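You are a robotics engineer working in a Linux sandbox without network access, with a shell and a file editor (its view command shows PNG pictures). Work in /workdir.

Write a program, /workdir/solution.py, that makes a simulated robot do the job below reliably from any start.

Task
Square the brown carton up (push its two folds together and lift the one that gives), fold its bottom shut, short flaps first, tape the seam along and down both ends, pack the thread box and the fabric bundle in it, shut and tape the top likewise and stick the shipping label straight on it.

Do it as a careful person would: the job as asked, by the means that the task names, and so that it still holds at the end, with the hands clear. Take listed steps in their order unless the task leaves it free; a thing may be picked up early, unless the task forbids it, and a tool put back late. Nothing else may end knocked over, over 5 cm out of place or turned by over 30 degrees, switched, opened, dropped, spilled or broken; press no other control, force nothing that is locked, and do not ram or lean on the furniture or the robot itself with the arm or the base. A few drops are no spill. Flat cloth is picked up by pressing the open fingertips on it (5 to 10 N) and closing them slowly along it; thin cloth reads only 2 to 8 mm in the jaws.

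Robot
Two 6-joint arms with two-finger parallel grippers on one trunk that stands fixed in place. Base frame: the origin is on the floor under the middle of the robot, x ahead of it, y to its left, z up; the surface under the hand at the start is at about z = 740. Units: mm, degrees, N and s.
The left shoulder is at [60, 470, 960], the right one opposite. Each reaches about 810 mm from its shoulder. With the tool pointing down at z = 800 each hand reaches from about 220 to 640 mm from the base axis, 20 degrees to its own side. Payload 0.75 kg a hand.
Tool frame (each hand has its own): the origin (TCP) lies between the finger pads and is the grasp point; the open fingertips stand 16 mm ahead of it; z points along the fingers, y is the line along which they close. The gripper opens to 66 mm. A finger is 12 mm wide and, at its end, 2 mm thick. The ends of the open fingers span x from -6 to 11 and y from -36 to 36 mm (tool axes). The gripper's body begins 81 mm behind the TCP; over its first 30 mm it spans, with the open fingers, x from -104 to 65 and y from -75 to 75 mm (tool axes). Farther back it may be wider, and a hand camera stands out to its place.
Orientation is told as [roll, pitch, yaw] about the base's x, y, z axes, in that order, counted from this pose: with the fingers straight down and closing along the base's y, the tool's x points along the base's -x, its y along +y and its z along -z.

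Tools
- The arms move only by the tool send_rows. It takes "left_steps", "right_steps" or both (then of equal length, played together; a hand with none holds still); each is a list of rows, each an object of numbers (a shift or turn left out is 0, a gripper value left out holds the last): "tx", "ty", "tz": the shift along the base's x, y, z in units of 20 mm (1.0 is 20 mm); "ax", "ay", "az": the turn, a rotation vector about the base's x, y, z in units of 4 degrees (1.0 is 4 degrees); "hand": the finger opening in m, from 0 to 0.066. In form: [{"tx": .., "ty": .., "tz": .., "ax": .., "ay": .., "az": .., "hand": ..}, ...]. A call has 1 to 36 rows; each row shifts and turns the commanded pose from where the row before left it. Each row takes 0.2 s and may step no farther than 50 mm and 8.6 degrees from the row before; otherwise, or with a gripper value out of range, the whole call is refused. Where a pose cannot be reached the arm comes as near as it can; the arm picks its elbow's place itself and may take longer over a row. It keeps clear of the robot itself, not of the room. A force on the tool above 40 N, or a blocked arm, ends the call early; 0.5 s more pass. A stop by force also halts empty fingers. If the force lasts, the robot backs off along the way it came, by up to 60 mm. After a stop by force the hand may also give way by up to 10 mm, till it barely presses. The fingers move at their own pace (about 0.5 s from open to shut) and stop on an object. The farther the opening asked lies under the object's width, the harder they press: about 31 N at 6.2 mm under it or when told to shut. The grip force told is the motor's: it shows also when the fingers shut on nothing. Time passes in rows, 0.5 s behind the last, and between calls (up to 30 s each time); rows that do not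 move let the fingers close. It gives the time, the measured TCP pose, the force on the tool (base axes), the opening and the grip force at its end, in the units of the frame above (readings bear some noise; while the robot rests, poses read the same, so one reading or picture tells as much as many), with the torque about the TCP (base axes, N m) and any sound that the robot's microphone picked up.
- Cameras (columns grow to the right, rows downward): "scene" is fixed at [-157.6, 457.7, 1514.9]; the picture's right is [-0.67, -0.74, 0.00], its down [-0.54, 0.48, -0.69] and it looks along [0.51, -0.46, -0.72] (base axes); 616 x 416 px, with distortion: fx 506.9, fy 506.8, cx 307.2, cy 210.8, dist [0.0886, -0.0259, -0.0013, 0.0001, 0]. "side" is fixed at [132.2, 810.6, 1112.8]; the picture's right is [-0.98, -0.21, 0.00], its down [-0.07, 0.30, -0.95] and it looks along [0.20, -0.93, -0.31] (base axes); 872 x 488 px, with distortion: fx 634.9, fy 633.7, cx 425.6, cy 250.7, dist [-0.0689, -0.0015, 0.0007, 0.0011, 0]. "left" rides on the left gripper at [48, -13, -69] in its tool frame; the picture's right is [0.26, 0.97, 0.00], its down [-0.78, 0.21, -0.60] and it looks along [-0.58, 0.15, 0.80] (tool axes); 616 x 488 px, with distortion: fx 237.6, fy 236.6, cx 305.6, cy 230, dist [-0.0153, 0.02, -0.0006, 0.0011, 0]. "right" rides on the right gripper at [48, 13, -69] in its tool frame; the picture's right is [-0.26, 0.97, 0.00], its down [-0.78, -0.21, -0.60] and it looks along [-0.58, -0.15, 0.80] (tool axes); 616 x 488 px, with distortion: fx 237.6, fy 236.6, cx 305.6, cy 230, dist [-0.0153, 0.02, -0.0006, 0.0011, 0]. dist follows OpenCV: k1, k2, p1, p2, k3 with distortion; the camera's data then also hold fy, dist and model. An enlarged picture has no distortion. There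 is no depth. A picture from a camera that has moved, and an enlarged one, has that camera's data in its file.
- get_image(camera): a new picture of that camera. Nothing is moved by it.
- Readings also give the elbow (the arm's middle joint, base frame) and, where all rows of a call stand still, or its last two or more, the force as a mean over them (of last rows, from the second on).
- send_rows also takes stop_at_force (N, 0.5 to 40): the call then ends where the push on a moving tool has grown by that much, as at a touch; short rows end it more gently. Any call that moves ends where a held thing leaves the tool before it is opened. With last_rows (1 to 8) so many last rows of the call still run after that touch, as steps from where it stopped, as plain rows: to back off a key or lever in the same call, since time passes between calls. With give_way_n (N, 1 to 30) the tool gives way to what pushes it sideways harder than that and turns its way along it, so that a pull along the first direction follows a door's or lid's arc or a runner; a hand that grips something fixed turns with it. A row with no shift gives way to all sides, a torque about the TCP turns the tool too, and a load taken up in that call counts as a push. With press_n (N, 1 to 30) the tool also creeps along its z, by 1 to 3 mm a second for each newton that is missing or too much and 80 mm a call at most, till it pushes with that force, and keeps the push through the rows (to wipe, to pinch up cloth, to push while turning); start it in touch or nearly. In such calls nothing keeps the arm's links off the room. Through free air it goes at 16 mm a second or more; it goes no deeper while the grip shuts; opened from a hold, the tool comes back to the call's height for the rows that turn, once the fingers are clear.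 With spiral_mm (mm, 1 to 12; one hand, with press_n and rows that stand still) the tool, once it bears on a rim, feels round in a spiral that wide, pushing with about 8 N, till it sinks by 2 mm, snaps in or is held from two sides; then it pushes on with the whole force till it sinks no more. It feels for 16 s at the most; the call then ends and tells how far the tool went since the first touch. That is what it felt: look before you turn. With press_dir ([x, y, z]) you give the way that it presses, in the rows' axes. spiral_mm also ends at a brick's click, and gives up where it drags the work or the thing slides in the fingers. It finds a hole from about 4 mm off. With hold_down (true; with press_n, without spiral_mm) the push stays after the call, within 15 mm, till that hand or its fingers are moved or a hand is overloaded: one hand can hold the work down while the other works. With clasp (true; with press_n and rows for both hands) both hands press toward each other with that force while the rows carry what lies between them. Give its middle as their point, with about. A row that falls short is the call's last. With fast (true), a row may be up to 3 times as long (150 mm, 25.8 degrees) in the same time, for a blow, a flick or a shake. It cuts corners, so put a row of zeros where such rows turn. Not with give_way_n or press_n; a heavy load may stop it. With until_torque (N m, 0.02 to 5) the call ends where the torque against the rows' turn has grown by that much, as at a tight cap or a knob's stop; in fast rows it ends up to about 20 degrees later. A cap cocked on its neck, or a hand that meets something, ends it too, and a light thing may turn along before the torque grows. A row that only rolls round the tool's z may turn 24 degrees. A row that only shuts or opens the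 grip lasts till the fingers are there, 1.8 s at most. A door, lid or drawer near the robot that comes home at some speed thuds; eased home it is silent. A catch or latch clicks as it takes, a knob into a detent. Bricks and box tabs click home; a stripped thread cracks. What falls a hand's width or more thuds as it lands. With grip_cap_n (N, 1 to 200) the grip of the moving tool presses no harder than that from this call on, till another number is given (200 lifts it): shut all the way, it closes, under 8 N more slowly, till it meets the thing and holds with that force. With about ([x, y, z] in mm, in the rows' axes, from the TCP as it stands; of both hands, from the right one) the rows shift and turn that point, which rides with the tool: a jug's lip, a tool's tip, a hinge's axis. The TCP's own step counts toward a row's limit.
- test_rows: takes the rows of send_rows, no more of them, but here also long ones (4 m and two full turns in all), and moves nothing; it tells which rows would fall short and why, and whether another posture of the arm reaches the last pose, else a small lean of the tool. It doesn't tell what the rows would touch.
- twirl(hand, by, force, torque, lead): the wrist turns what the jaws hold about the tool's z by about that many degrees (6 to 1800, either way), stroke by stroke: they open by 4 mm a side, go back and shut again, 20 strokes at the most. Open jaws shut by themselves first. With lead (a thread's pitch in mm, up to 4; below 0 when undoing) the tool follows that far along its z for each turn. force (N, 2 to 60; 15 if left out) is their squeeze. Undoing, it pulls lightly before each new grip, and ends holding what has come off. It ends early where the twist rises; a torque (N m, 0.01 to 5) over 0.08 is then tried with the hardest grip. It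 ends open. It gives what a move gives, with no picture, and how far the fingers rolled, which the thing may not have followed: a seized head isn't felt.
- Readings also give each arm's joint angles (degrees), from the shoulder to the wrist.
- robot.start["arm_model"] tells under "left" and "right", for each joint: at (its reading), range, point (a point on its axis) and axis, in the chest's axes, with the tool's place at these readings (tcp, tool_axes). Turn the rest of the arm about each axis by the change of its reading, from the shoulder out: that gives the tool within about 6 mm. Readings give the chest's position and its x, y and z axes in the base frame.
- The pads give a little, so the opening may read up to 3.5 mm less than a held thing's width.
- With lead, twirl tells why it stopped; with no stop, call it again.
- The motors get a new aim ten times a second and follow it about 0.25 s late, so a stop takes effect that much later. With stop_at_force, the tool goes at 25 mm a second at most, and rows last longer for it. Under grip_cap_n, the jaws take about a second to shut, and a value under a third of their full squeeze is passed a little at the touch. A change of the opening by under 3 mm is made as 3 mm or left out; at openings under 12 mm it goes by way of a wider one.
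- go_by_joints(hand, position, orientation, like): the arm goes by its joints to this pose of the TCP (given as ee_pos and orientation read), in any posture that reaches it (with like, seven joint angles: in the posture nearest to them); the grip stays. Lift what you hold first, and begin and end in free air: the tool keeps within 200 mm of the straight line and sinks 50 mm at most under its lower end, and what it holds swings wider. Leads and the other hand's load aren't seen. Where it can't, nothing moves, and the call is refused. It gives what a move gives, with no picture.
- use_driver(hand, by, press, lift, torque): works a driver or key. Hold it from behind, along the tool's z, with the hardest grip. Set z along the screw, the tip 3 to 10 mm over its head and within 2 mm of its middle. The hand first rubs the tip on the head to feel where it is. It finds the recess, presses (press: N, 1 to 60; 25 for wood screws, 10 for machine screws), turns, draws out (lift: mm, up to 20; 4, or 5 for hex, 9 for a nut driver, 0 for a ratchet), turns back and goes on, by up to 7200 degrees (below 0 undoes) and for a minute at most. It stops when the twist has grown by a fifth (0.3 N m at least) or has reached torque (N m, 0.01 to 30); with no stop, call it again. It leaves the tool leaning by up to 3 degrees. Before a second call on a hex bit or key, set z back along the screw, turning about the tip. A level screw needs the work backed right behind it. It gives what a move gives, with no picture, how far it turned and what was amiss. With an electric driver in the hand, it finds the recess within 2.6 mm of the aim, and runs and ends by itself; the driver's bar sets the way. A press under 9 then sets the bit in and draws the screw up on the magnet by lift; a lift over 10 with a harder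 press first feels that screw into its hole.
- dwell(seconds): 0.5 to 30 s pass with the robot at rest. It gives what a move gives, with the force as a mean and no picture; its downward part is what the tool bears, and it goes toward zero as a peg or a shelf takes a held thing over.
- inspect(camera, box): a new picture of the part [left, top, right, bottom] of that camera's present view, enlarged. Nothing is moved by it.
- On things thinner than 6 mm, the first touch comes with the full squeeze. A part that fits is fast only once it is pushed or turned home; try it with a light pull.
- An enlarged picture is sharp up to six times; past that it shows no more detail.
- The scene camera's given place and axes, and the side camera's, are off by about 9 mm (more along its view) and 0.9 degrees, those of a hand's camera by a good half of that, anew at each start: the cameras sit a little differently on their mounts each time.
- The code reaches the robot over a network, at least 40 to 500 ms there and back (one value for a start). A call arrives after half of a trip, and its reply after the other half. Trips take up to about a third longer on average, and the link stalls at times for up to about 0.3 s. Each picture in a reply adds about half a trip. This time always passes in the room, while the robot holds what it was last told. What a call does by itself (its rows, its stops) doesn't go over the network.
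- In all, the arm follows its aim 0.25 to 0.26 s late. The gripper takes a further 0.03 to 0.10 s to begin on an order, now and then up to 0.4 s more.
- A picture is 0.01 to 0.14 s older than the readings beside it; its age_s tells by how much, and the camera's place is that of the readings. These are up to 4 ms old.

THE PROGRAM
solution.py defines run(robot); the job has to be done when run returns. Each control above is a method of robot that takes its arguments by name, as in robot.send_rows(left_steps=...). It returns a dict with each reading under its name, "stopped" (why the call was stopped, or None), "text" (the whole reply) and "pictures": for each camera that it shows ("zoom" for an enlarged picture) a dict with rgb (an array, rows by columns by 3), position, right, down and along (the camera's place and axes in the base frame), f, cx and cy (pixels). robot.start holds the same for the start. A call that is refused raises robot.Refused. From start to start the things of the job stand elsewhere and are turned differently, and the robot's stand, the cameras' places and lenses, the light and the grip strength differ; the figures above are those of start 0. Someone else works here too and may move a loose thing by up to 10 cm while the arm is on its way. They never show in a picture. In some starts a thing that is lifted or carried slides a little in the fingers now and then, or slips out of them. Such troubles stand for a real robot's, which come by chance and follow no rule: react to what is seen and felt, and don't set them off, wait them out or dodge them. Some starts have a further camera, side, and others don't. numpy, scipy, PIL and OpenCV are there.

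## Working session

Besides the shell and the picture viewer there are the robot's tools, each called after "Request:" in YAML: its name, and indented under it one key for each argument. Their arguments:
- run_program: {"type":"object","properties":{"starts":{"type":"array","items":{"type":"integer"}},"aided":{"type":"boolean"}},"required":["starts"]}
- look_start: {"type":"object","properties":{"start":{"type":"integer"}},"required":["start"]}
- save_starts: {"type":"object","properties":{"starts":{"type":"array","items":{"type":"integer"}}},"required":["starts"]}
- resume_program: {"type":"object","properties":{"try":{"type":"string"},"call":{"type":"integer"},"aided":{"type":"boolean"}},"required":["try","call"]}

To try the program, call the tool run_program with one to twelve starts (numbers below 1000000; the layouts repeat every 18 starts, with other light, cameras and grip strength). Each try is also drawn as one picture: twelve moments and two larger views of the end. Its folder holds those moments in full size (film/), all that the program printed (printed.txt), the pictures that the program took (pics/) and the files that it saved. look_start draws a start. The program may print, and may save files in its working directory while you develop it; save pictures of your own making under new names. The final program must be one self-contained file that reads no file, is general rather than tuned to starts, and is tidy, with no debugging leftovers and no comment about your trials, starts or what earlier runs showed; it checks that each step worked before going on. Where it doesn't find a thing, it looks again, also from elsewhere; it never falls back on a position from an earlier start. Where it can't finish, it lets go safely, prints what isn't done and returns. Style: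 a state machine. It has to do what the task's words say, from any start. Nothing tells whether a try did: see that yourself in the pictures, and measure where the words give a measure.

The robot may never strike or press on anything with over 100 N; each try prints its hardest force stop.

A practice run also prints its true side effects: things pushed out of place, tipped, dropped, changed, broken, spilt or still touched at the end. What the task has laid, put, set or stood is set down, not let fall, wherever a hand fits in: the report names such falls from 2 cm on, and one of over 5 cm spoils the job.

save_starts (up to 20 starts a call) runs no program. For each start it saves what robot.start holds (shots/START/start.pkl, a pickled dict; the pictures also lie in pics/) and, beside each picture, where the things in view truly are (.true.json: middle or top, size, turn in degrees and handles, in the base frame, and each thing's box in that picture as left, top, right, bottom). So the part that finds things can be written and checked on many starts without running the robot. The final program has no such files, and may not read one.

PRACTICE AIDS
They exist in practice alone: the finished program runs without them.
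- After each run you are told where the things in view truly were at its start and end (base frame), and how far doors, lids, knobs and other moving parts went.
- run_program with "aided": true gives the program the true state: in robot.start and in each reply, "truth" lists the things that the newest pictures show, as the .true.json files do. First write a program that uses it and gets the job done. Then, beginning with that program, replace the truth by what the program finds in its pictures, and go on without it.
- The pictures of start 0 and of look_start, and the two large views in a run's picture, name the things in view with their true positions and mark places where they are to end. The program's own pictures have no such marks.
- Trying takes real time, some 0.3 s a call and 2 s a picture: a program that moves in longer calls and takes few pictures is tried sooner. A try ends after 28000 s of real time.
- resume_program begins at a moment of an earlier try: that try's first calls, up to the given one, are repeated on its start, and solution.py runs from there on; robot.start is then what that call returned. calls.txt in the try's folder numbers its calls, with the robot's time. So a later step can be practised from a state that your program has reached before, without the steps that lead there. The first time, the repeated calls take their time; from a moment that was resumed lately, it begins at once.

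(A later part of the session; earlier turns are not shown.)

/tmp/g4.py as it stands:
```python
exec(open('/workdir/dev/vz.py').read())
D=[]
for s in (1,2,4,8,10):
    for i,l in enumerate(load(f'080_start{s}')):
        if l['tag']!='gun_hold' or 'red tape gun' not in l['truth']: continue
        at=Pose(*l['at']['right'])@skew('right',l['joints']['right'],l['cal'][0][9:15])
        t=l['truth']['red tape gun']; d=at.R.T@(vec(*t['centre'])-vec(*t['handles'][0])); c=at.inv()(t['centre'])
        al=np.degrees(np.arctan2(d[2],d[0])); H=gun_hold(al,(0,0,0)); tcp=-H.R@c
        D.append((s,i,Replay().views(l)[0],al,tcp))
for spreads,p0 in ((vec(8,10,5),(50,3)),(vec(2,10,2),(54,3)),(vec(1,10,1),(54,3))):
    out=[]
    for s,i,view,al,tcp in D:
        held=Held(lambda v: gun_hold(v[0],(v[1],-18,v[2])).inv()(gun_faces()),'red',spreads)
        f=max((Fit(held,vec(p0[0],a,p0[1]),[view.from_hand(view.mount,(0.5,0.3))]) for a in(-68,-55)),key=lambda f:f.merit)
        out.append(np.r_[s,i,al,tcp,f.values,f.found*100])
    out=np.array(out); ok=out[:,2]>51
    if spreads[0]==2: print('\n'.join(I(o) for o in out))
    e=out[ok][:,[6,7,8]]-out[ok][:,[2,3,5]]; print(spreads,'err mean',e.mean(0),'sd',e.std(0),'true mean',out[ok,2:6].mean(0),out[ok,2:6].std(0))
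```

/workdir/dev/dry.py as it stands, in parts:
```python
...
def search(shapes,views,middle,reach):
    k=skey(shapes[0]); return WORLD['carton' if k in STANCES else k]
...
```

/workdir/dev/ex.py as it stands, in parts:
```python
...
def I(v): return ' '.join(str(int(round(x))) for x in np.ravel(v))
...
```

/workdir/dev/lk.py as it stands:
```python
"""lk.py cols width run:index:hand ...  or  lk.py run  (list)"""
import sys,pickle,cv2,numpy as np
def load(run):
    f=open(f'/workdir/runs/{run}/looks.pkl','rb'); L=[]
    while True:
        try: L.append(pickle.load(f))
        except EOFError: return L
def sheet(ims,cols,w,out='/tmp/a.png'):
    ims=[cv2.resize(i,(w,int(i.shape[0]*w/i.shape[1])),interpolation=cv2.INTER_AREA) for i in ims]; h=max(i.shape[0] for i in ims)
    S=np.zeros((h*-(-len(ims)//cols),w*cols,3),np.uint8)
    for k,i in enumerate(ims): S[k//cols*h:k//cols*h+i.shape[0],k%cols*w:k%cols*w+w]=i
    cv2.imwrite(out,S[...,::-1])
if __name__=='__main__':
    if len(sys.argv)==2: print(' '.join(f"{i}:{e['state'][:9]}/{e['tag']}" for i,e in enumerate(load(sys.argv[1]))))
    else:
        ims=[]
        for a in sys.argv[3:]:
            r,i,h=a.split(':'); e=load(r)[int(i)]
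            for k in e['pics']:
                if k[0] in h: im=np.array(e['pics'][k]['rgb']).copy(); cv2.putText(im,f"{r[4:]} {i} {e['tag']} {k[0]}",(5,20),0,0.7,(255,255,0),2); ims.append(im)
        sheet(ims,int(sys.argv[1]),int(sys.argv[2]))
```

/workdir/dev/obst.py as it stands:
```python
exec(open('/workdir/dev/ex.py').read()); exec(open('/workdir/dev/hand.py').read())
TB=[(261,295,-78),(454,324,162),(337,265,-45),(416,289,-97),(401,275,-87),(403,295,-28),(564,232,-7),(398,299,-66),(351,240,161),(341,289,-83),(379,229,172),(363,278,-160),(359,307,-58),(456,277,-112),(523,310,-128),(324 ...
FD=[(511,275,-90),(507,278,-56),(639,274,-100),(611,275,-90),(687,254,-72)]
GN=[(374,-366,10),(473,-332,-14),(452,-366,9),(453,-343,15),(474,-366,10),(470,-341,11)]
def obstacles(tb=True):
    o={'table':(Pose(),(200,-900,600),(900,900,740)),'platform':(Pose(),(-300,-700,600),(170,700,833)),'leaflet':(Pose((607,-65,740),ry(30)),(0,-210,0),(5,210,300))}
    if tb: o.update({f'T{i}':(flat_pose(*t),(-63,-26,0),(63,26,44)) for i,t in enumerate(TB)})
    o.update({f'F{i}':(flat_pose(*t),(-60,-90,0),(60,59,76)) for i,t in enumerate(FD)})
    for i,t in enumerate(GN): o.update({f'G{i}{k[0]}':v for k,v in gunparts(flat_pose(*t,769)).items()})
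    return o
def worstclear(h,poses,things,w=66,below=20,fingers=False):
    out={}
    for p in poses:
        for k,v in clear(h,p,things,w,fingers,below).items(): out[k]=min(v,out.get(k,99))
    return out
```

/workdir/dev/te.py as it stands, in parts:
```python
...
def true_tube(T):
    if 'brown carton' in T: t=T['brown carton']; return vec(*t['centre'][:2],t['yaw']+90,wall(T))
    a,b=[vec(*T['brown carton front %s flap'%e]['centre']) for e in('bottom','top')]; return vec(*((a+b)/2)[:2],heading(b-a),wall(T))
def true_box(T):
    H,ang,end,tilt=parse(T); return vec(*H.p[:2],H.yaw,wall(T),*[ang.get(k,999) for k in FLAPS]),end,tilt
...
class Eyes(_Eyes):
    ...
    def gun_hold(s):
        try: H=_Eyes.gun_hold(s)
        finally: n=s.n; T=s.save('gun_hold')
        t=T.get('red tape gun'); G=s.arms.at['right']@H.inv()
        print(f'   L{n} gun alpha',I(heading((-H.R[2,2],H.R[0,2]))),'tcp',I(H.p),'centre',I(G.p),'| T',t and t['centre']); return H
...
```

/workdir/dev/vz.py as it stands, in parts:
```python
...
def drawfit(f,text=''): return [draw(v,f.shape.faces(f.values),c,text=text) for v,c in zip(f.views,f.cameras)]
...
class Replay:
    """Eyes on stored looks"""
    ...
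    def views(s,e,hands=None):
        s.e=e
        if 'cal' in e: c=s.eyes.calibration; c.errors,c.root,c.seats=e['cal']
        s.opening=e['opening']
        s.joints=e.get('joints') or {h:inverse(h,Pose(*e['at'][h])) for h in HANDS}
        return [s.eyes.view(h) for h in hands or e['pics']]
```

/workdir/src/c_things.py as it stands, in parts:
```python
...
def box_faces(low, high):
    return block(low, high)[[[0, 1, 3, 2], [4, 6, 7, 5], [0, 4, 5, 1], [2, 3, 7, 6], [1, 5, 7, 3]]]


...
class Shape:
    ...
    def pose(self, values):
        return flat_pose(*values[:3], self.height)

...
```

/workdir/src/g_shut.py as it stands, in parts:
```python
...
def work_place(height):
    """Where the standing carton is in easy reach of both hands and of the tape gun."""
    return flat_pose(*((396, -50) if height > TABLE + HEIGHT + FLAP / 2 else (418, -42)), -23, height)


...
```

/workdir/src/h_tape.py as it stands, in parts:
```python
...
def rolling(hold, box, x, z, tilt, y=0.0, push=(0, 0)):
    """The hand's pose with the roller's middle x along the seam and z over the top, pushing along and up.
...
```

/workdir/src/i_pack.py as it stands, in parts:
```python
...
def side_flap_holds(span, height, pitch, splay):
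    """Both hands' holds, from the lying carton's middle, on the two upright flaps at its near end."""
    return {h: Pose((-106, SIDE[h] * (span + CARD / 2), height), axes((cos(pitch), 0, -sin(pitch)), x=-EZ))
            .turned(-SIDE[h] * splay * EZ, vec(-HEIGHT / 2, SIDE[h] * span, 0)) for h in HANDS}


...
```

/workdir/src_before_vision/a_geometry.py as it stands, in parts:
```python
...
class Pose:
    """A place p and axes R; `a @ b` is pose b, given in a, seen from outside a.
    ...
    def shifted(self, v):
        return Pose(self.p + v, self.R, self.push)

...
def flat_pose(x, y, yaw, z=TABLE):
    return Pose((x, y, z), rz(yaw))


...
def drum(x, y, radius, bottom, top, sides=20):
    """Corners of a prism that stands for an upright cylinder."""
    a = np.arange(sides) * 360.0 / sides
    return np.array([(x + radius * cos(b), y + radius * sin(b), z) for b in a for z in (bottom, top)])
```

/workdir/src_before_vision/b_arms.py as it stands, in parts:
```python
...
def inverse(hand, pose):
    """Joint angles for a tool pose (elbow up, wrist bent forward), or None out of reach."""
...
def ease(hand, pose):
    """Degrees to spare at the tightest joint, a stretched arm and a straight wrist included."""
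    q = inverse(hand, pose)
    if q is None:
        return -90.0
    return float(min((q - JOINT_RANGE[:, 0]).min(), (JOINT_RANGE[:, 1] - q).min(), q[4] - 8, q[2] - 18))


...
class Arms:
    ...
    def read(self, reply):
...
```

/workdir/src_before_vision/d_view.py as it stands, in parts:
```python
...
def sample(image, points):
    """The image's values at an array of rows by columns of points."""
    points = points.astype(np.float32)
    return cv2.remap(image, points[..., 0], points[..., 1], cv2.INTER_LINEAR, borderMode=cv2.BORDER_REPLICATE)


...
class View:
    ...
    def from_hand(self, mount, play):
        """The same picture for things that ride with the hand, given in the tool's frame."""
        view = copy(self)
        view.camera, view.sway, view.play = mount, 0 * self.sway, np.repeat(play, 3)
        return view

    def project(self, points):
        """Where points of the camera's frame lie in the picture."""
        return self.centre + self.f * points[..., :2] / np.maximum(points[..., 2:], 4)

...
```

```bash
cd /workdir; cat >> /tmp/g4.py <<'E'
print()
for hz,hr,top in ((24,36,16),(27,36,16),(21,36,16),(24,38,16),(24,36,19),(24,36,13),(28,36,20),(29,37,21)):
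    def gf():
        handle = box_faces((-153, -27, top-32), (-23, -7, top))
        return np.vstack([handle[:, [0, 1, 2, 3] + [3] * 16], [drum(36, 9.5, hr, hz, hz)[::2]]])
    out=[]
    for s,i,view,al,tcp in D[::2]:
        held=Held(lambda v: gun_hold(v[0],(v[1],-18,v[2])).inv()(gf()),'red',vec(2.5,10,2.5))
        f=max((Fit(held,vec(54,a,0),[view.from_hand(view.mount,(0.5,0.3))]) for a in(-62,)),key=lambda f:f.merit)
        out.append(np.r_[s,i,al,tcp,f.values,f.found*100])
    out=np.array(out); ok=out[:,2]>51
    e=out[ok][:,[6,7,8]]-out[ok][:,[2,3,5]]; print(hz,hr,top,'err mean',e.mean(0),'sd',e.std(0),out[ok,-1].mean().round())
E
sed -i 's/^for spreads,p0 in .*/for spreads,p0 in ():/' /tmp/g4.py; python3 /tmp/g4.py
cat > /tmp/r1.py <<'E'
exec(open('/workdir/dev/vz.py').read())
hold=gun_hold(54,(-61,-18,0)); end=HALF[0]+CARD+ROLLER_RADIUS
for z in (916,844.5):
    W=work_place(z)
    for dx,dy,dyaw in ((0,0,0),(15,0,0),(0,15,0),(0,0,7),(15,10,7),(-15,0,0),(0,-15,0),(0,0,-7),(-15,-15,-7)):
        B=flat_pose(W.p[0]+dx,W.p[1]+dy,W.yaw+dyaw,z)
        print(z,dx,dy,dyaw,'far',I([ease('right',rolling(hold,B,end+14,-46,p)) for p in(-13,-10,-7,-4)]),'top',I(ease('right',rolling(hold,B,end+4,24,-15))),'near',I([ease('right',rolling(hold,B,-end-10,-13,p)) for p in(-63,-70,-76)]),I([ease('right',rolling(hold,B,-end,-50,p)) for p in(-63,-70,-76)]))
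E
python3 /tmp/r1.py
```

```text
24 36 16 err mean [-2.5 -1.7  3.5] sd [1.1 2.  3.5] 85.0
27 36 16 err mean [-1.1  0.9  3.5] sd [1.4 1.6 3.8] 82.0
21 36 16 err mean [-5.4 -1.   3.4] sd [1.3 2.2 3.3] 77.0
24 38 16 err mean [-3.9 -2.3  3.7] sd [1.3 1.7 3.2] 79.0
24 36 19 err mean [-5.  -0.7  5.4] sd [1.3 2.1 3.4] 77.0
24 36 13 err mean [-1.4  0.3  1.3] sd [1.2 1.7 3.8] 83.0
28 36 20 err mean [-1.9 -2.7  6.3] sd [1.3 6.9 3.7] 82.0
29 37 21 err mean [-2.1 -2.7  6.8] sd [1.5 6.9 3.7] 80.0
916 0 0 0 far 48 44 40 35 top 35 near 38 33 28 37 31 26
916 15 0 0 far 44 39 34 29 top 29 near 39 34 29 37 32 27
916 0 15 0 far 45 41 36 31 top 30 near 35 30 25 34 28 23
916 0 0 7 far 42 37 30 23 top 28 near 48 43 38 46 40 35
916 15 10 7 far 34 28 19 7 top 18 near 47 42 37 45 39 34
916 -15 0 0 far 47 49 45 41 top 39 near 37 32 28 36 30 25
916 0 -15 0 far 47 47 43 39 top 39 near 41 36 31 40 34 29
916 0 0 -7 far 45 48 48 44 top 40 near 26 21 16 26 20 15
916 -15 -15 -7 far 43 46 49 51 top 47 near 29 24 19 29 23 18
844.5 0 0 0 far 38 42 39 36 top 45 near 32 26 21 30 23 18
844.5 15 0 0 far 40 39 36 33 top 40 near 33 27 22 30 24 18
844.5 0 15 0 far 39 40 37 34 top 41 near 30 24 18 27 21 15
844.5 0 0 7 far 40 37 34 29 top 39 near 41 35 30 38 32 26
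844.5 15 10 7 far 36 32 26 17 top 31 near 40 34 29 37 31 25
844.5 -15 0 0 far 36 40 42 40 top 46 near 32 26 20 29 23 17
844.5 0 -15 0 far 37 41 41 38 top 47 near 35 29 24 32 26 20
844.5 0 0 -7 far 35 38 41 42 top 46 near 21 15 9 20 13 7
844.5 -15 -15 -7 far 33 35 38 41 top 43 near 24 18 12 23 16 9
```

```bash
cd /workdir; grep -B3 -A1 'cannot get there' runs/080_start0/log.txt | head -6 | cut -c1-150; grep -B3 'cannot get there' runs/080_start2/log.txt | head -4| cut -c1-150; cat > /tmp/r2.py <<'E'
exec(open('/workdir/dev/vz.py').read())
holds=side_flap_holds(HALF[0], 39, 30, 19)
for x,y,yaw in ((385,-68,1),(372,-60,0),(372,-20,0),(372,-80,5),(372,-80,-5),(400,-60,0),(430,-60,0),(430,-90,0)):
    M=flat_pose(x,y,yaw,TABLE+HALF[1]+CARD)
    for h in HANDS:
        ps=[M@holds[h].shifted(-SIDE[h]*9*EY)@Pose(-b*EZ) for b in(55,35,0)]
        print(x,y,yaw,h[0],I([ease(h,p) for p in ps]),'q',inverse(h,ps[0]),'up',I([ease(h,ps[2].shifted(u*EZ)) for u in (50,100,150)]),end=' | ')
    print()
E
python3 /tmp/r2.py; cat > /tmp/r3.py <<'E'
exec(open('/workdir/dev/vz.py').read())
ims=[]
for run,i in (('080_start2',24),('080_start2',26),('080_start4',18)):
    e=load(run)[i]; n=load(run)[i+1]; R=Replay(); V=R.views(e); k,v=n['seen']['carton']
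    f=Fit(STANCES[k],v,V,(4,3),trust=5); ims+=drawfit(f,I(f.values[3:]))
    g=Fit(STANCES[k],np.r_[v[:4],90,90,90,90],V,(8,5,4,3),trust=2); print(I(f.values),f.merit,I(g.values),g.merit)
sheet(ims,4,400)
E
python3 /tmp/r3.py
```

```text
== look_at_carton # 65 t 105
   L8 lying 389 -70 181 92 f0.94/222 | T 385 -68 1 88
== stand_tube # 68 t 108
stand_tube: the left hand cannot get there
  trouble#68 | l tip 280 101 1116 lead 0 1 1 F 2 -1 -7 g66 | r tip 278 -132 1115 lead 2 0 2 F 0 -1 -8 g66
--
== look_at_carton # 65 t 112
   L8 lying 376 -64 182 94 f0.97/218 | T 372 -61 4 87
== stand_tube # 68 t 115
stand_tube: the left hand cannot get there
385 -68 1 l 42 41 39 q [ 88.3  21.6 119.1 -83.7  55.1 133.4] up 43 44 47 | 385 -68 1 r 25 22 17 q [ 85.3   3.8 150.5 -98.   52.6 150.3] up 33 36 38 | 
372 -60 0 l 40 39 37 q [ 89.8  19.9 122.3 -84.3  55.3 135.2] up 43 44 47 | 372 -60 0 r 26 23 19 q [ 89.7   5.4 148.  -92.2  54.9 148.9] up 35 38 43 | 
372 -20 0 l 35 33 31 q [ 89.8  15.  131.2 -87.1  55.  140.1] up 42 43 45 | 372 -20 0 r 30 28 25 q [ 89.8  10.2 139.7 -89.8  54.9 144.7] up 38 42 44 | 
372 -80 5 l 44 42 39 q [ 92.1  25.9 110.9 -76.   60.9 129.9] up 45 51 54 | 372 -80 5 r 21 17 12 q [  84.    -0.3  157.  -104.9   50.9  153.8] up 27 31 33 | 
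372 -80 -5 l 39 38 36 q [ 86.8  19.1 123.6 -90.9  50.4 135.7] up 38 39 40 | 372 -80 -5 r 27 24 20 q [ 93.5   6.4 146.3 -84.   58.9 148.2] up 35 38 43 | 
400 -60 0 l 40 39 37 q [ 85.2  20.  122.  -87.7  52.4 134.8] up 40 41 43 | 400 -60 0 r 26 23 19 q [ 82.6   5.6 147.6 -98.7  51.7 149. ] up 35 36 38 | 
430 -60 0 l 41 40 38 q [ 80.2  20.5 121.1 -91.2  49.4 134.2] up 37 38 40 | 430 -60 0 r 26 23 19 q [  75.1    6.3  146.4 -105.5   48.3  149.4] up 34 32 32 | 
430 -90 0 l 42 40 38 q [ 81.   24.2 114.1 -87.9  49.9 129.9] up 38 39 41 | 430 -90 0 r 22 19 15 q [  72.9    2.8  152.2 -109.7   48.   152.6] up 31 30 30 | 
397 -56 -20 93 70 84 91 89 551.8887644800647 397 -56 -20 93 88 88 90 90 557.5904933929443
396 -61 -19 93 42 82 41 86 257.9355710872934 397 -61 -20 92 89 89 90 90 224.16664306640624
398 -64 -20 91 92 25 43 90 192.38258914039247 398 -64 -20 91 91 89 90 90 192.43308599562872
```

View /tmp/a.png

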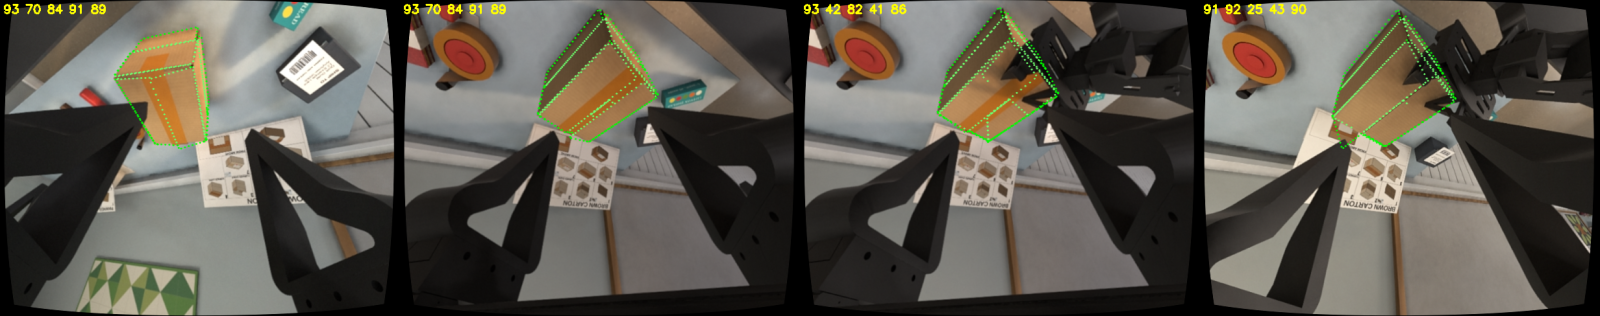

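```bash
cd /workdir; cat > /tmp/r4.py <<'E'
exec(open('/workdir/dev/vz.py').read())
ims=[]
for s in (1,2,4,8):
    L=load(f'080_start{s}')
    for i,e in enumerate(L):
        if e['state']!='look_at_carton' or e['tag']!='carton': continue
        try: tv,end,tilt=true_box(e['truth'])
        except Exception: continue
        if tilt>5 or min(tv[4:6])<45 or i+1>=len(L): continue
        k,v=L[i+1]['seen']['carton']; V=Replay().views(e); f=Fit(STANCES[k],v,V,(4,3),trust=5); B=f.shape.pose(f.values)
        txt=f'{s} {i} {I(tv[4:6])} '
        for view,cam in zip(V,f.cameras):
            xs,ys=np.meshgrid(np.arange(-95,96,19.),[-58,-48,-10,0,10,48,58]); P=B(np.dstack([xs,ys,0*xs+CARD])); uv=view.project(cam.inv()(P))
            w=sample(view.shades,uv)[...,1]; hid=sample(view.hidden['brown'],uv)>0.3; w[hid]=np.nan
            txt+=' | '+I(np.nan_to_num(100*(np.nanmedian(w[2:5],0)-np.nanmedian(w[[0,1,5,6]],0)),nan=-99))
            xs,ys=np.meshgrid(np.arange(-170,120,1.),np.arange(80,-80,-1.)); P=B(np.dstack([np.maximum(xs,-108.5),ys,CARD+np.minimum(xs+108.5,0)])); ims.append(sample(view.rgb,view.project(cam.inv()(P))))
        print(txt)
sheet(ims[:24],6,220)
E
python3 /tmp/r4.py 2>/dev/null
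```

```text
1 23 90 90  | 41 50 57 65 70 71 75 76 75 77 80 | 71 71 71 73 75 73 74 74 72 73 73
2 24 90 90  | 62 67 71 72 73 76 77 76 77 77 82 | 84 84 83 81 81 82 81 80 79 78 80
2 35 90 90  | -17 29 43 42 50 59 65 71 71 75 80 | 75 85 84 82 84 82 83 84 83 83 84
2 43 90 90  | 58 62 65 69 70 71 74 77 78 80 85 | 84 85 84 82 83 81 81 81 80 79 83
4 20 52 53  | 4 -1 0 -1 2 0 0 1 2 1 0 | 5 4 -1 -1 2 0 1 1 0 0 -1
4 30 90 90  | -99 -1 -2 -2 26 40 51 60 20 0 68 | 0 0 -2 33 79 77 79 79 8 0 78
4 34 90 90  | 0 0 -1 7 66 71 73 75 11 0 78 | -1 0 -1 41 79 81 80 82 12 0 76
4 38 90 90  | -1 0 -1 9 68 70 73 75 7 0 78 | -1 -1 0 34 78 80 80 80 17 0 68
8 24 90 90  | 35 46 56 65 64 70 70 71 73 76 81 | 78 75 77 78 79 82 82 78 79 79 79
8 49 90 90  | 42 50 61 65 69 70 72 70 73 75 87 | 79 78 78 78 79 79 80 79 79 77 79
8 57 90 90  | 43 54 60 65 67 70 72 74 75 70 84 | 78 78 76 80 81 79 80 78 77 76 80
```

View /tmp/a.png

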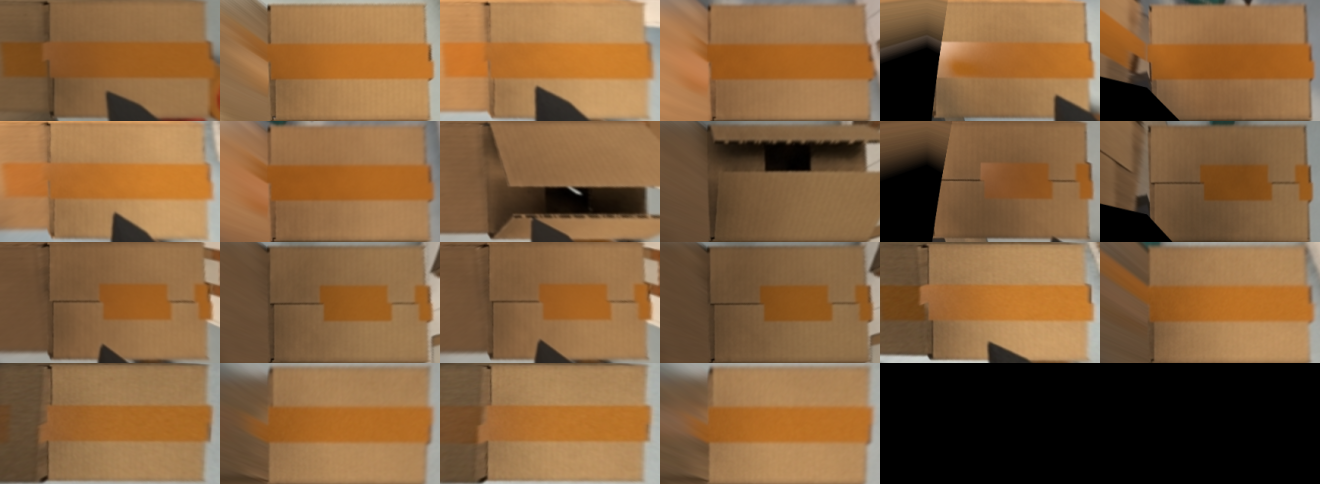

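```bash
cd /workdir; cat > /tmp/c3.py <<'E'
exec(open('/workdir/dev/vz.py').read())
import re
for s in (0,1,2,4,8,10):
    C=xl.load(f'/workdir/runs/080_start{s}'); last={}
    st=[(int(m[2]),m[1]) for m in re.finditer(r'== (\w+) # (\d+)',open(f'/workdir/runs/080_start{s}/log.txt').read())]
    for i,(n,kw,o) in enumerate(C):
        for t in o.get('truth',[]):
            if t['name'] in('thread box','fabric bundle','label feeder','red tape gun','leaflet'):
                c=vec(*t['centre']); l=last.get(t['name']); state=([x[1] for x in st if x[0]<i] or ['-'])[-1]
                if l is not None and np.linalg.norm(c-l[0])>3 and state not in('pack','tape_seam','return_gun') and not(state=='take_gun' and c[2]>772): print(s,t['name'],l[1],I(l[0]),'->',i,I(c),state)
                last[t['name']]=c,i
C=xl.load('/workdir/runs/080_start1')
for i in range(118,124): o=C[i][2]; print(i,C[i][0],o.get('left_ee_pos'),o.get('left_ft_force'),o.get('left_joint angles'),o.get('stopped'))
E
python3 /tmp/c3.py | cut -c1-260; grep -h -A12 '"red tape gun"' shots/1/pics/*true.json | tr -d ' \n' | cut -c1-200
```

```text
1 red tape gun 157 596 -310 769 -> 158 595 -313 769 take_gun
1 thread box 319 397 -80 769 -> 320 394 -82 770 fold_long_flaps
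1 fabric bundle 319 426 4 766 -> 320 423 2 768 fold_long_flaps
1 thread box 322 394 -83 769 -> 323 387 -90 773 fold_long_flaps
1 fabric bundle 322 423 1 766 -> 323 423 -11 771 fold_long_flaps
1 thread box 323 387 -90 773 -> 324 386 -87 771 fold_long_flaps
1 fabric bundle 323 423 -11 771 -> 324 423 -8 768 fold_long_flaps
1 thread box 325 386 -87 771 -> 326 409 -77 769 fold_long_flaps
1 fabric bundle 325 423 -8 768 -> 326 431 8 766 fold_long_flaps
2 red tape gun 212 439 -340 769 -> 213 438 -343 769 take_gun
2 red tape gun 213 438 -343 769 -> 214 424 -361 769 take_gun
2 fabric bundle 227 489 -447 759 -> 228 488 -450 759 take_gun
4 thread box 76 399 275 762 -> 77 392 287 762 square_up
4 thread box 77 392 287 762 -> 78 387 287 762 square_up
8 thread box 332 383 -82 769 -> 333 377 -89 769 fold_long_flaps
8 fabric bundle 332 418 0 766 -> 333 413 -8 766 fold_long_flaps
8 thread box 335 378 -90 769 -> 336 390 -84 769 fold_long_flaps
8 fabric bundle 335 414 -9 766 -> 336 420 0 766 fold_long_flaps
8 thread box 414 399 -89 769 -> 415 401 -86 769 hold_shut
10 red tape gun 152 474 -366 769 -> 153 474 -370 769 take_gun
10 red tape gun 186 262 -32 1076 -> 187 258 -18 948 start_over
10 red tape gun 204 258 -18 948 -> 205 262 -16 951 hold_shut
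10 red tape gun 209 260 -17 949 -> 210 257 -17 948 start_over
10 red tape gun 269 257 -17 948 -> 270 259 -21 951 hold_shut
10 red tape gun 273 259 -21 951 -> 274 256 -23 949 start_over
10 red tape gun 291 254 -25 948 -> 292 257 -28 950 hold_shut
10 red tape gun 295 257 -28 950 -> 296 254 -30 948 start_over
118 send_rows [338.0, -33.5, 959.6] [0.9, -1.4, -7.5] [67.2, 38.4, 0.0, 53.9, -18.4, 76.5, -103.7] None
119 send_rows [313.4, -31.8, 1041.9] [-0.7, 3.1, -6.0] [69.5, 36.9, 0.0, 40.8, -17.9, 90.7, -105.6] None
120 send_rows [245.3, -37.3, 1097.4] [-6.1, 20.1, -11.1] [74.8, 33.3, 0.0, 35.6, -13.5, 97.9, -85.6] stopped in row 9 (left hand): the force on the tool passed its limit at 40 N (the readings are from after the stop) (hand on the other arm); the commanded pose
121 send_rows [243.5, -31.0, 1121.0] [-1.1, 5.8, -2.8] [74.4, 39.9, 0.0, 17.8, -13.1, 110.0, -86.7] None
122 send_rows [243.5, -31.0, 1120.8] [0.9, -1.8, 3.2] [74.4, 39.9, 0.0, 17.8, -13.1, 110.0, -86.7] None
123 send_rows [279.5, 103.8, 1135.4] [6.2, -12.8, 7.3] [62.8, 2.1, 0.0, 75.3, -8.0, 84.2, 18.5] None
```

```bash
cd /workdir; cat > /tmp/c4.py <<'E'
exec(open('/workdir/dev/vz.py').read())
def rd(o,h): return Pose(o[h+'_ee_pos'],Rotation.from_euler('xyz',o[h+'_orientation'],degrees=True).as_matrix()@DOWN)
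C=xl.load('/workdir/runs/080_start4')
for i in range(72,81):
    o=C[i][2]
    if C[i][0]=='send_rows': P=rd(o,'left'); print(i,I(P((0,0,16))),'z',I(100*P.R[:,2]),'x',I(100*P.R[:,0]),o['left_grip_width'],[ (t['centre'],t['yaw']) for t in o['truth'] if t['name']=='thread box'])
C=xl.load('/workdir/runs/080_start1')
for i in (119,120):
    o=C[i][2]
    for h in HANDS: P=rd(o,h); print(i,h,I(P.p),'z',I(100*P.R[:,2]),'x',I(100*P.R[:,0]),'wrist',I(P((0,0,-200))),'cam',I(P((-90,0,-105))),o[h+'_elbow'])
E
python3 /tmp/c4.py; grep -A8 '^== square_up' runs/080_start4/log.txt | head -9 | cut -c1-140; cat dev/dry.py; cat /tmp/t4.py
```

```text
73 437 222 774 z 0 -25 -97 x -100 6 -1 65.7 [([400.0, 275.0, 762.0], -87.0)]
74 437 223 770 z 0 -26 -97 x -100 5 -1 65.7 [([399.0, 275.0, 762.0], -87.0)]
77 433 225 768 z 0 -26 -97 x -100 5 -2 0.0 [([392.0, 287.0, 762.0], -86.0)]
78 430 224 743 z -1 -25 -97 x -100 4 0 0.0 [([387.0, 287.0, 762.0], -90.0)]
79 430 224 740 z -1 -25 -97 x -100 4 0 0.0 [([387.0, 287.0, 762.0], -90.0)]
80 430 224 740 z -1 -25 -97 x -100 5 -1 0.0 [([387.0, 287.0, 762.0], -90.0)]
119 left 313 -32 1042 z 35 -7 -93 x 93 14 34 wrist 243 -18 1228 cam 193 -37 1109 [140.1, 257.0, 1164.0]
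119 right 451 -86 1033 z 8 49 -87 x -75 -55 -38 wrist 436 -185 1207 cam 510 -89 1158 [197.0, -366.0, 1213.1]
120 left 245 -37 1097 z 28 -15 -95 x 89 41 20 wrist 189 -7 1287 cam 136 -58 1179 [116.0, 262.8, 1178.0]
120 right 342 -116 1108 z 15 28 -95 x -79 -54 -29 wrist 312 -173 1297 cam 397 -97 1234 [120.0, -399.1, 1250.9]
== square_up # 51 t 74
   L7 lying 434 10 -1 20 f0.80/101 | T 429 8 -1 20
  approached#55 | l tip 438 134 770 lead 1 0 -1 F 12 -9 -6 g0 | r tip 432 -218 814 lead -1 0 -1 F 11 6 -6 g66
  under#61 | l tip 437 128 744 lead 1 0 -1 F -8 6 4 g0 | r tip 430 -219 798 lead 1 1 -1 F 0 0 4 g66
  86#62 | l tip 432 29 741 lead 4 1 0 F 2 1 1 g0 | r tip 433 -168 900 lead -1 2 -6 F -9 -11 2 g66
  90#64 | l tip 432 30 741 lead 4 0 1 F 0 4 2 g0 | r tip 433 -162 896 lead -1 5 3 F -8 -13 12 g66
  left gone#65 | l tip 436 120 909 lead 3 0 1 F 1 0 -7 g0 | r tip 427 -159 882 lead 5 1 17 F 1 -1 3 g66
  135#67 | l tip 436 120 912 lead 2 0 -2 F 2 -1 -7 g0 | r tip 429 -76 843 lead 5 2 12 F -9 -9 1 g66
== look_at_carton # 69 t 111
"""dry run: perfect robot, nominal eyes; prints ease / clearances per state"""
exec(open('/workdir/dev/obst.py').read())
class DryRobot:
    class Refused(Exception): pass
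    def __init__(s): s.start=pickle.load(open('/workdir/shots/0/start.pkl','rb')); s._n=0
    def dwell(s,seconds): pass
class Always(list):
    def __contains__(s,x): return x=='rip' or (x=='snap' and s.cut)
    cut=False
class DryArms(Arms):
    def play(s,paths,grips=None,**o):
        n=max(map(len,paths.values()))
        for h,g in (grips or {}).items(): s.opening[h]=max(g,s.held)
        for i in range(n):
            for h,p in paths.items(): s.aim[h]=s.at[h]=p[min(i,len(p)-1)]
            s.trace.append((dict(s.aim),dict(s.opening),set(paths),s.tag))
        s.time+=0.2*n+0.9; return True
    def feel(s,*a,**k): s.time+=5; return True
class FakeFit:
    found=1; change=np.zeros(40); covariance=np.eye(40); views=cameras=[]
    def __init__(s,key,values): s.shape={**STANCES,**THINGS}[key]; s.values=vec(*values)
    def in_sight(s): return 1
WORLD={}
def search(shapes,views,middle,reach):
    k=skey(shapes[0]); return WORLD['carton' if k in STANCES else k]
class DryEyes(_Eyes):
    def view(s,h): pass
    def again(s,name,hands): return s.pose(name)
    def gun_hold(s): return gun_hold(51,(-60,-18,4))
    def shows_inside(s,n): return True
class DryJob(_Job):
    def __init__(s,**kw):
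        _Job.__init__(s,DryRobot()); s.eyes=DryEyes(s.robot,s.arms); s.arms.__class__=DryArms; a=s.arms; a.trace=[]; a.time=0; a.tag=''; a.held=0; a.sounds=Always(); s.__dict__.update(kw)
    def must(s,*a): pass
    def note(s,t): s.arms.tag=t
    def put(s,key,*values):
        WORLD['carton' if key in STANCES else key]=FakeFit(key,values)
        if key in STANCES: s.stances=(key,)
def dry(job,state,skip=(),below=15,things=None,quiet=False):
    a=job.arms; a.trace=[]; a.time=0; a.tag='^'; nxt=state(job); O={k:v for k,v in (things or obstacles()).items() if not any(k.startswith(x) for x in skip)}
    E={}; C={}; D=(999,'')
    for aims,op,moved,tag in a.trace[::2]:
        for h in moved:
            e=ease(h,aims[h]); E[h[0]]=min(E.get(h[0],(99,'')),(int(e),tag))
            if not quiet and (aims[h](HAND_OUTLINE)[:,2].min()<860 or aims[h].p[0]>520):
                for k,v in clear(h,aims[h],O,op[h],False,below).items(): C[h[0]+k]=min(C.get(h[0]+k,(99,'')),(v,tag))
        if not quiet: D=min(D,(hands_apart(aims['left'],aims['right'],op['left'],op['right']),tag))
    print(state.__name__,'->',nxt and nxt.__name__,'t',int(a.time),'ease',E,*(() if quiet else ('apart',D,C)))
    return nxt
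exec(open('/workdir/dev/dry.py').read())
j=DryJob(); Q=len(sys.argv)>1
j.put('tape gun',452,-366,9); j.put('thread box',401,275,-87); j.put('fabric bundle',568,-511,-1); j.put('label',611,275,0)
def step(key,*v,skip='',n=1):
    j.put(key,*v); s=dry(j,look_at_carton,quiet=True)
    for _ in range(n): s=dry(j,s,skip=skip,quiet=Q)
step('lying',445,40,-20,2); step('lying',430,22,0,2); step('lying',430,12,0,22); step('lying',430,-60,0,88)
step('bottom',385,0,-90,88,0,0,-5,-5)
for end,x,y in(('bottom',396,-50),('top',418,-42)):
    if end=='top': step('tipped',452,-28,-3,0,0,0,0); step('top',402,-30,-4,90,0,0,0,0); step(end,x,y,-23,88,-22,-32,-5,-5,skip='TF');step(end,x,y,-23,88,-22,-32,-5,-5,skip='TF')
    step(end,x,y,-23,88,-22,-32,-5,-5); step(end,x,y,-23,88,-22,-32,76,76); j.put(end,x,y,-23,90,90,90,90,90)
    dry(j,hand_over,quiet=Q); dry(j,take_gun,skip='G',quiet=Q); dry(j,tape_seam,quiet=Q); dry(j,return_gun,skip='G',quiet=Q)
    step(end,x,y,-23,90,90,90,90,90,skip='F',n=1+(end=='top'))
```

```bash
cd /workdir; cat > /tmp/c5.py <<'E'
exec(open('/workdir/dev/vz.py').read())
import re
def rd(o,h): return Pose(o[h+'_ee_pos'],Rotation.from_euler('xyz',o[h+'_orientation'],degrees=True).as_matrix()@DOWN)
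for s in sys.argv[1:]:
    C=xl.load(f'/workdir/runs/{s}'); lg=open(f'/workdir/runs/{s}/log.txt').read()
    for part in lg.split('== square_up')[1:]:
        part=part.split('\n==')[0]; print(s,re.search(r'L\d+ lying (.*)',part)[1])
        for m in re.finditer(r'  ([\w ]+)#(\d+) \| l tip (\S+ \S+ \S+) lead (\S+ \S+ \S+).*r tip (\S+ \S+ \S+) lead (\S+ \S+ \S+)',part):
            if m[1] in('approached','under'): continue
            v=true_tube({t['name']:t for t in C[int(m[2])][2]['truth']}); print('   ',m[1],'T',I(v),'| l',m[3],'/',m[4],'| r',m[5],'/',m[6])
E
python3 /tmp/c5.py 080_start{0,1,2,4,8,10} | pr -2 -t -w170
```

```text
080_start0 388 9 0 22 f0.90/100 | T 383 10 1 22					     	 left gone T 424 -4 -2 50 | l 436 120 909 / 3 0 1 | r 427 -159 882 / 5 1 17
    86 T 383 -79 1 82 | l 387 29 743 / 2 1 0 | r 389 -166 897 / 2 0 -2		     	 135 T 426 103 -1 44 | l 436 120 912 / 2 0 -2 | r 429 -76 843 / 5 2 12
    90 T 382 -79 0 89 | l 387 28 743 / 3 2 0 | r 386 -159 888 / 5 2 8		     080_start4 431 105 -1 32 f0.63/153 | T 427 104 -1 32
    left gone T 382 -79 0 90 | l 389 120 912 / 0 0 -1 | r 386 -158 888 / 4 1 8	     	 86 T 423 15 -1 86 | l 431 124 740 / 3 3 1 | r 428 -69 898 / 1 -1 -4
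    135 T 383 -82 0 135 | l 390 119 914 / -1 1 -3 | r 384 -73 845 / 6 0 7	     	 90 T 423 15 0 90 | l 431 124 740 / 3 3 2 | r 427 -62 886 / 2 2 2
080_start1 434 15 -1 20 f0.89/105 | T 434 19 -2 20				     	 left gone T 423 15 0 90 | l 433 217 906 / 3 -1 4 | r 427 -61 886 / 2 1 2
    86 T 432 -75 -1 81 | l 438 31 742 / -1 -1 1 | r 434 -168 898 / -2 2 -4	     	 135 T 424 12 -1 135 | l 434 217 910 / 2 0 0 | r 427 22 842 / 4 2 2
    90 T 431 -76 -1 87 | l 437 31 741 / -1 -1 1 | r 432 -163 888 / 0 5 8	     080_start8 437 6 1 18 f0.84/133 | T 427 5 2 18
    left gone T 431 -75 -1 87 | l 439 121 909 / -1 -1 1 | r 432 -162 888 / 0 5 8     	 86 T 431 -75 2 78 | l 439 31 744 / 0 -1 0 | r 444 -166 899 / -1 0 -5
    135 T 430 -81 -1 135 | l 440 121 912 / -1 -1 -2 | r 430 -75 845 / 4 2 6	     	 90 T 430 -75 2 82 | l 439 31 744 / 0 -1 0 | r 443 -162 895 / -1 4 3
080_start2 376 11 1 12 f0.72/129 | T 370 12 2 12				     	 left gone T 428 -62 2 80 | l 438 122 911 / 0 -2 1 | r 441 -161 885 / 1 3 13
    86 T 372 -76 4 82 | l 377 29 743 / 1 1 1 | r 383 -163 899 / -1 -4 -4	     	 135 T 426 -78 2 134 | l 438 121 913 / -1 -1 -1 | r 434 -71 846 / 7 -2 9
    90 T 371 -76 3 88 | l 377 29 743 / 1 1 1 | r 381 -159 888 / 1 2 9		     080_start10 431 9 0 14 f0.64/123 | T 427 8 0 13
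    left gone T 371 -76 3 88 | l 376 120 911 / 0 0 1 | r 381 -158 888 / 1 1 9	     	 86 T 431 -82 0 84 | l 433 28 749 / 0 2 -2 | r 433 -165 897 / 0 -1 -2
    135 T 371 -77 3 135 | l 377 119 913 / -1 1 -2 | r 376 -70 846 / 4 -4 8	     	 90 T 430 -83 0 92 | l 431 28 747 / 1 2 0 | r 432 -157 887 / 1 -1 1
080_start4 434 10 -1 20 f0.80/101 | T 429 8 -1 20				     	 left gone T 430 -83 0 92 | l 434 119 915 / -2 1 0 | r 432 -157 887 / 1 -1 1
    86 T 426 -80 0 79 | l 432 29 741 / 4 1 0 | r 433 -168 900 / -1 2 -6		     	 135 T 433 -82 0 135 | l 435 119 918 / -2 1 -2 | r 432 -74 844 / 1 1 0
    90 T 426 -79 0 83 | l 432 30 741 / 4 0 1 | r 433 -162 896 / -1 5 3
```

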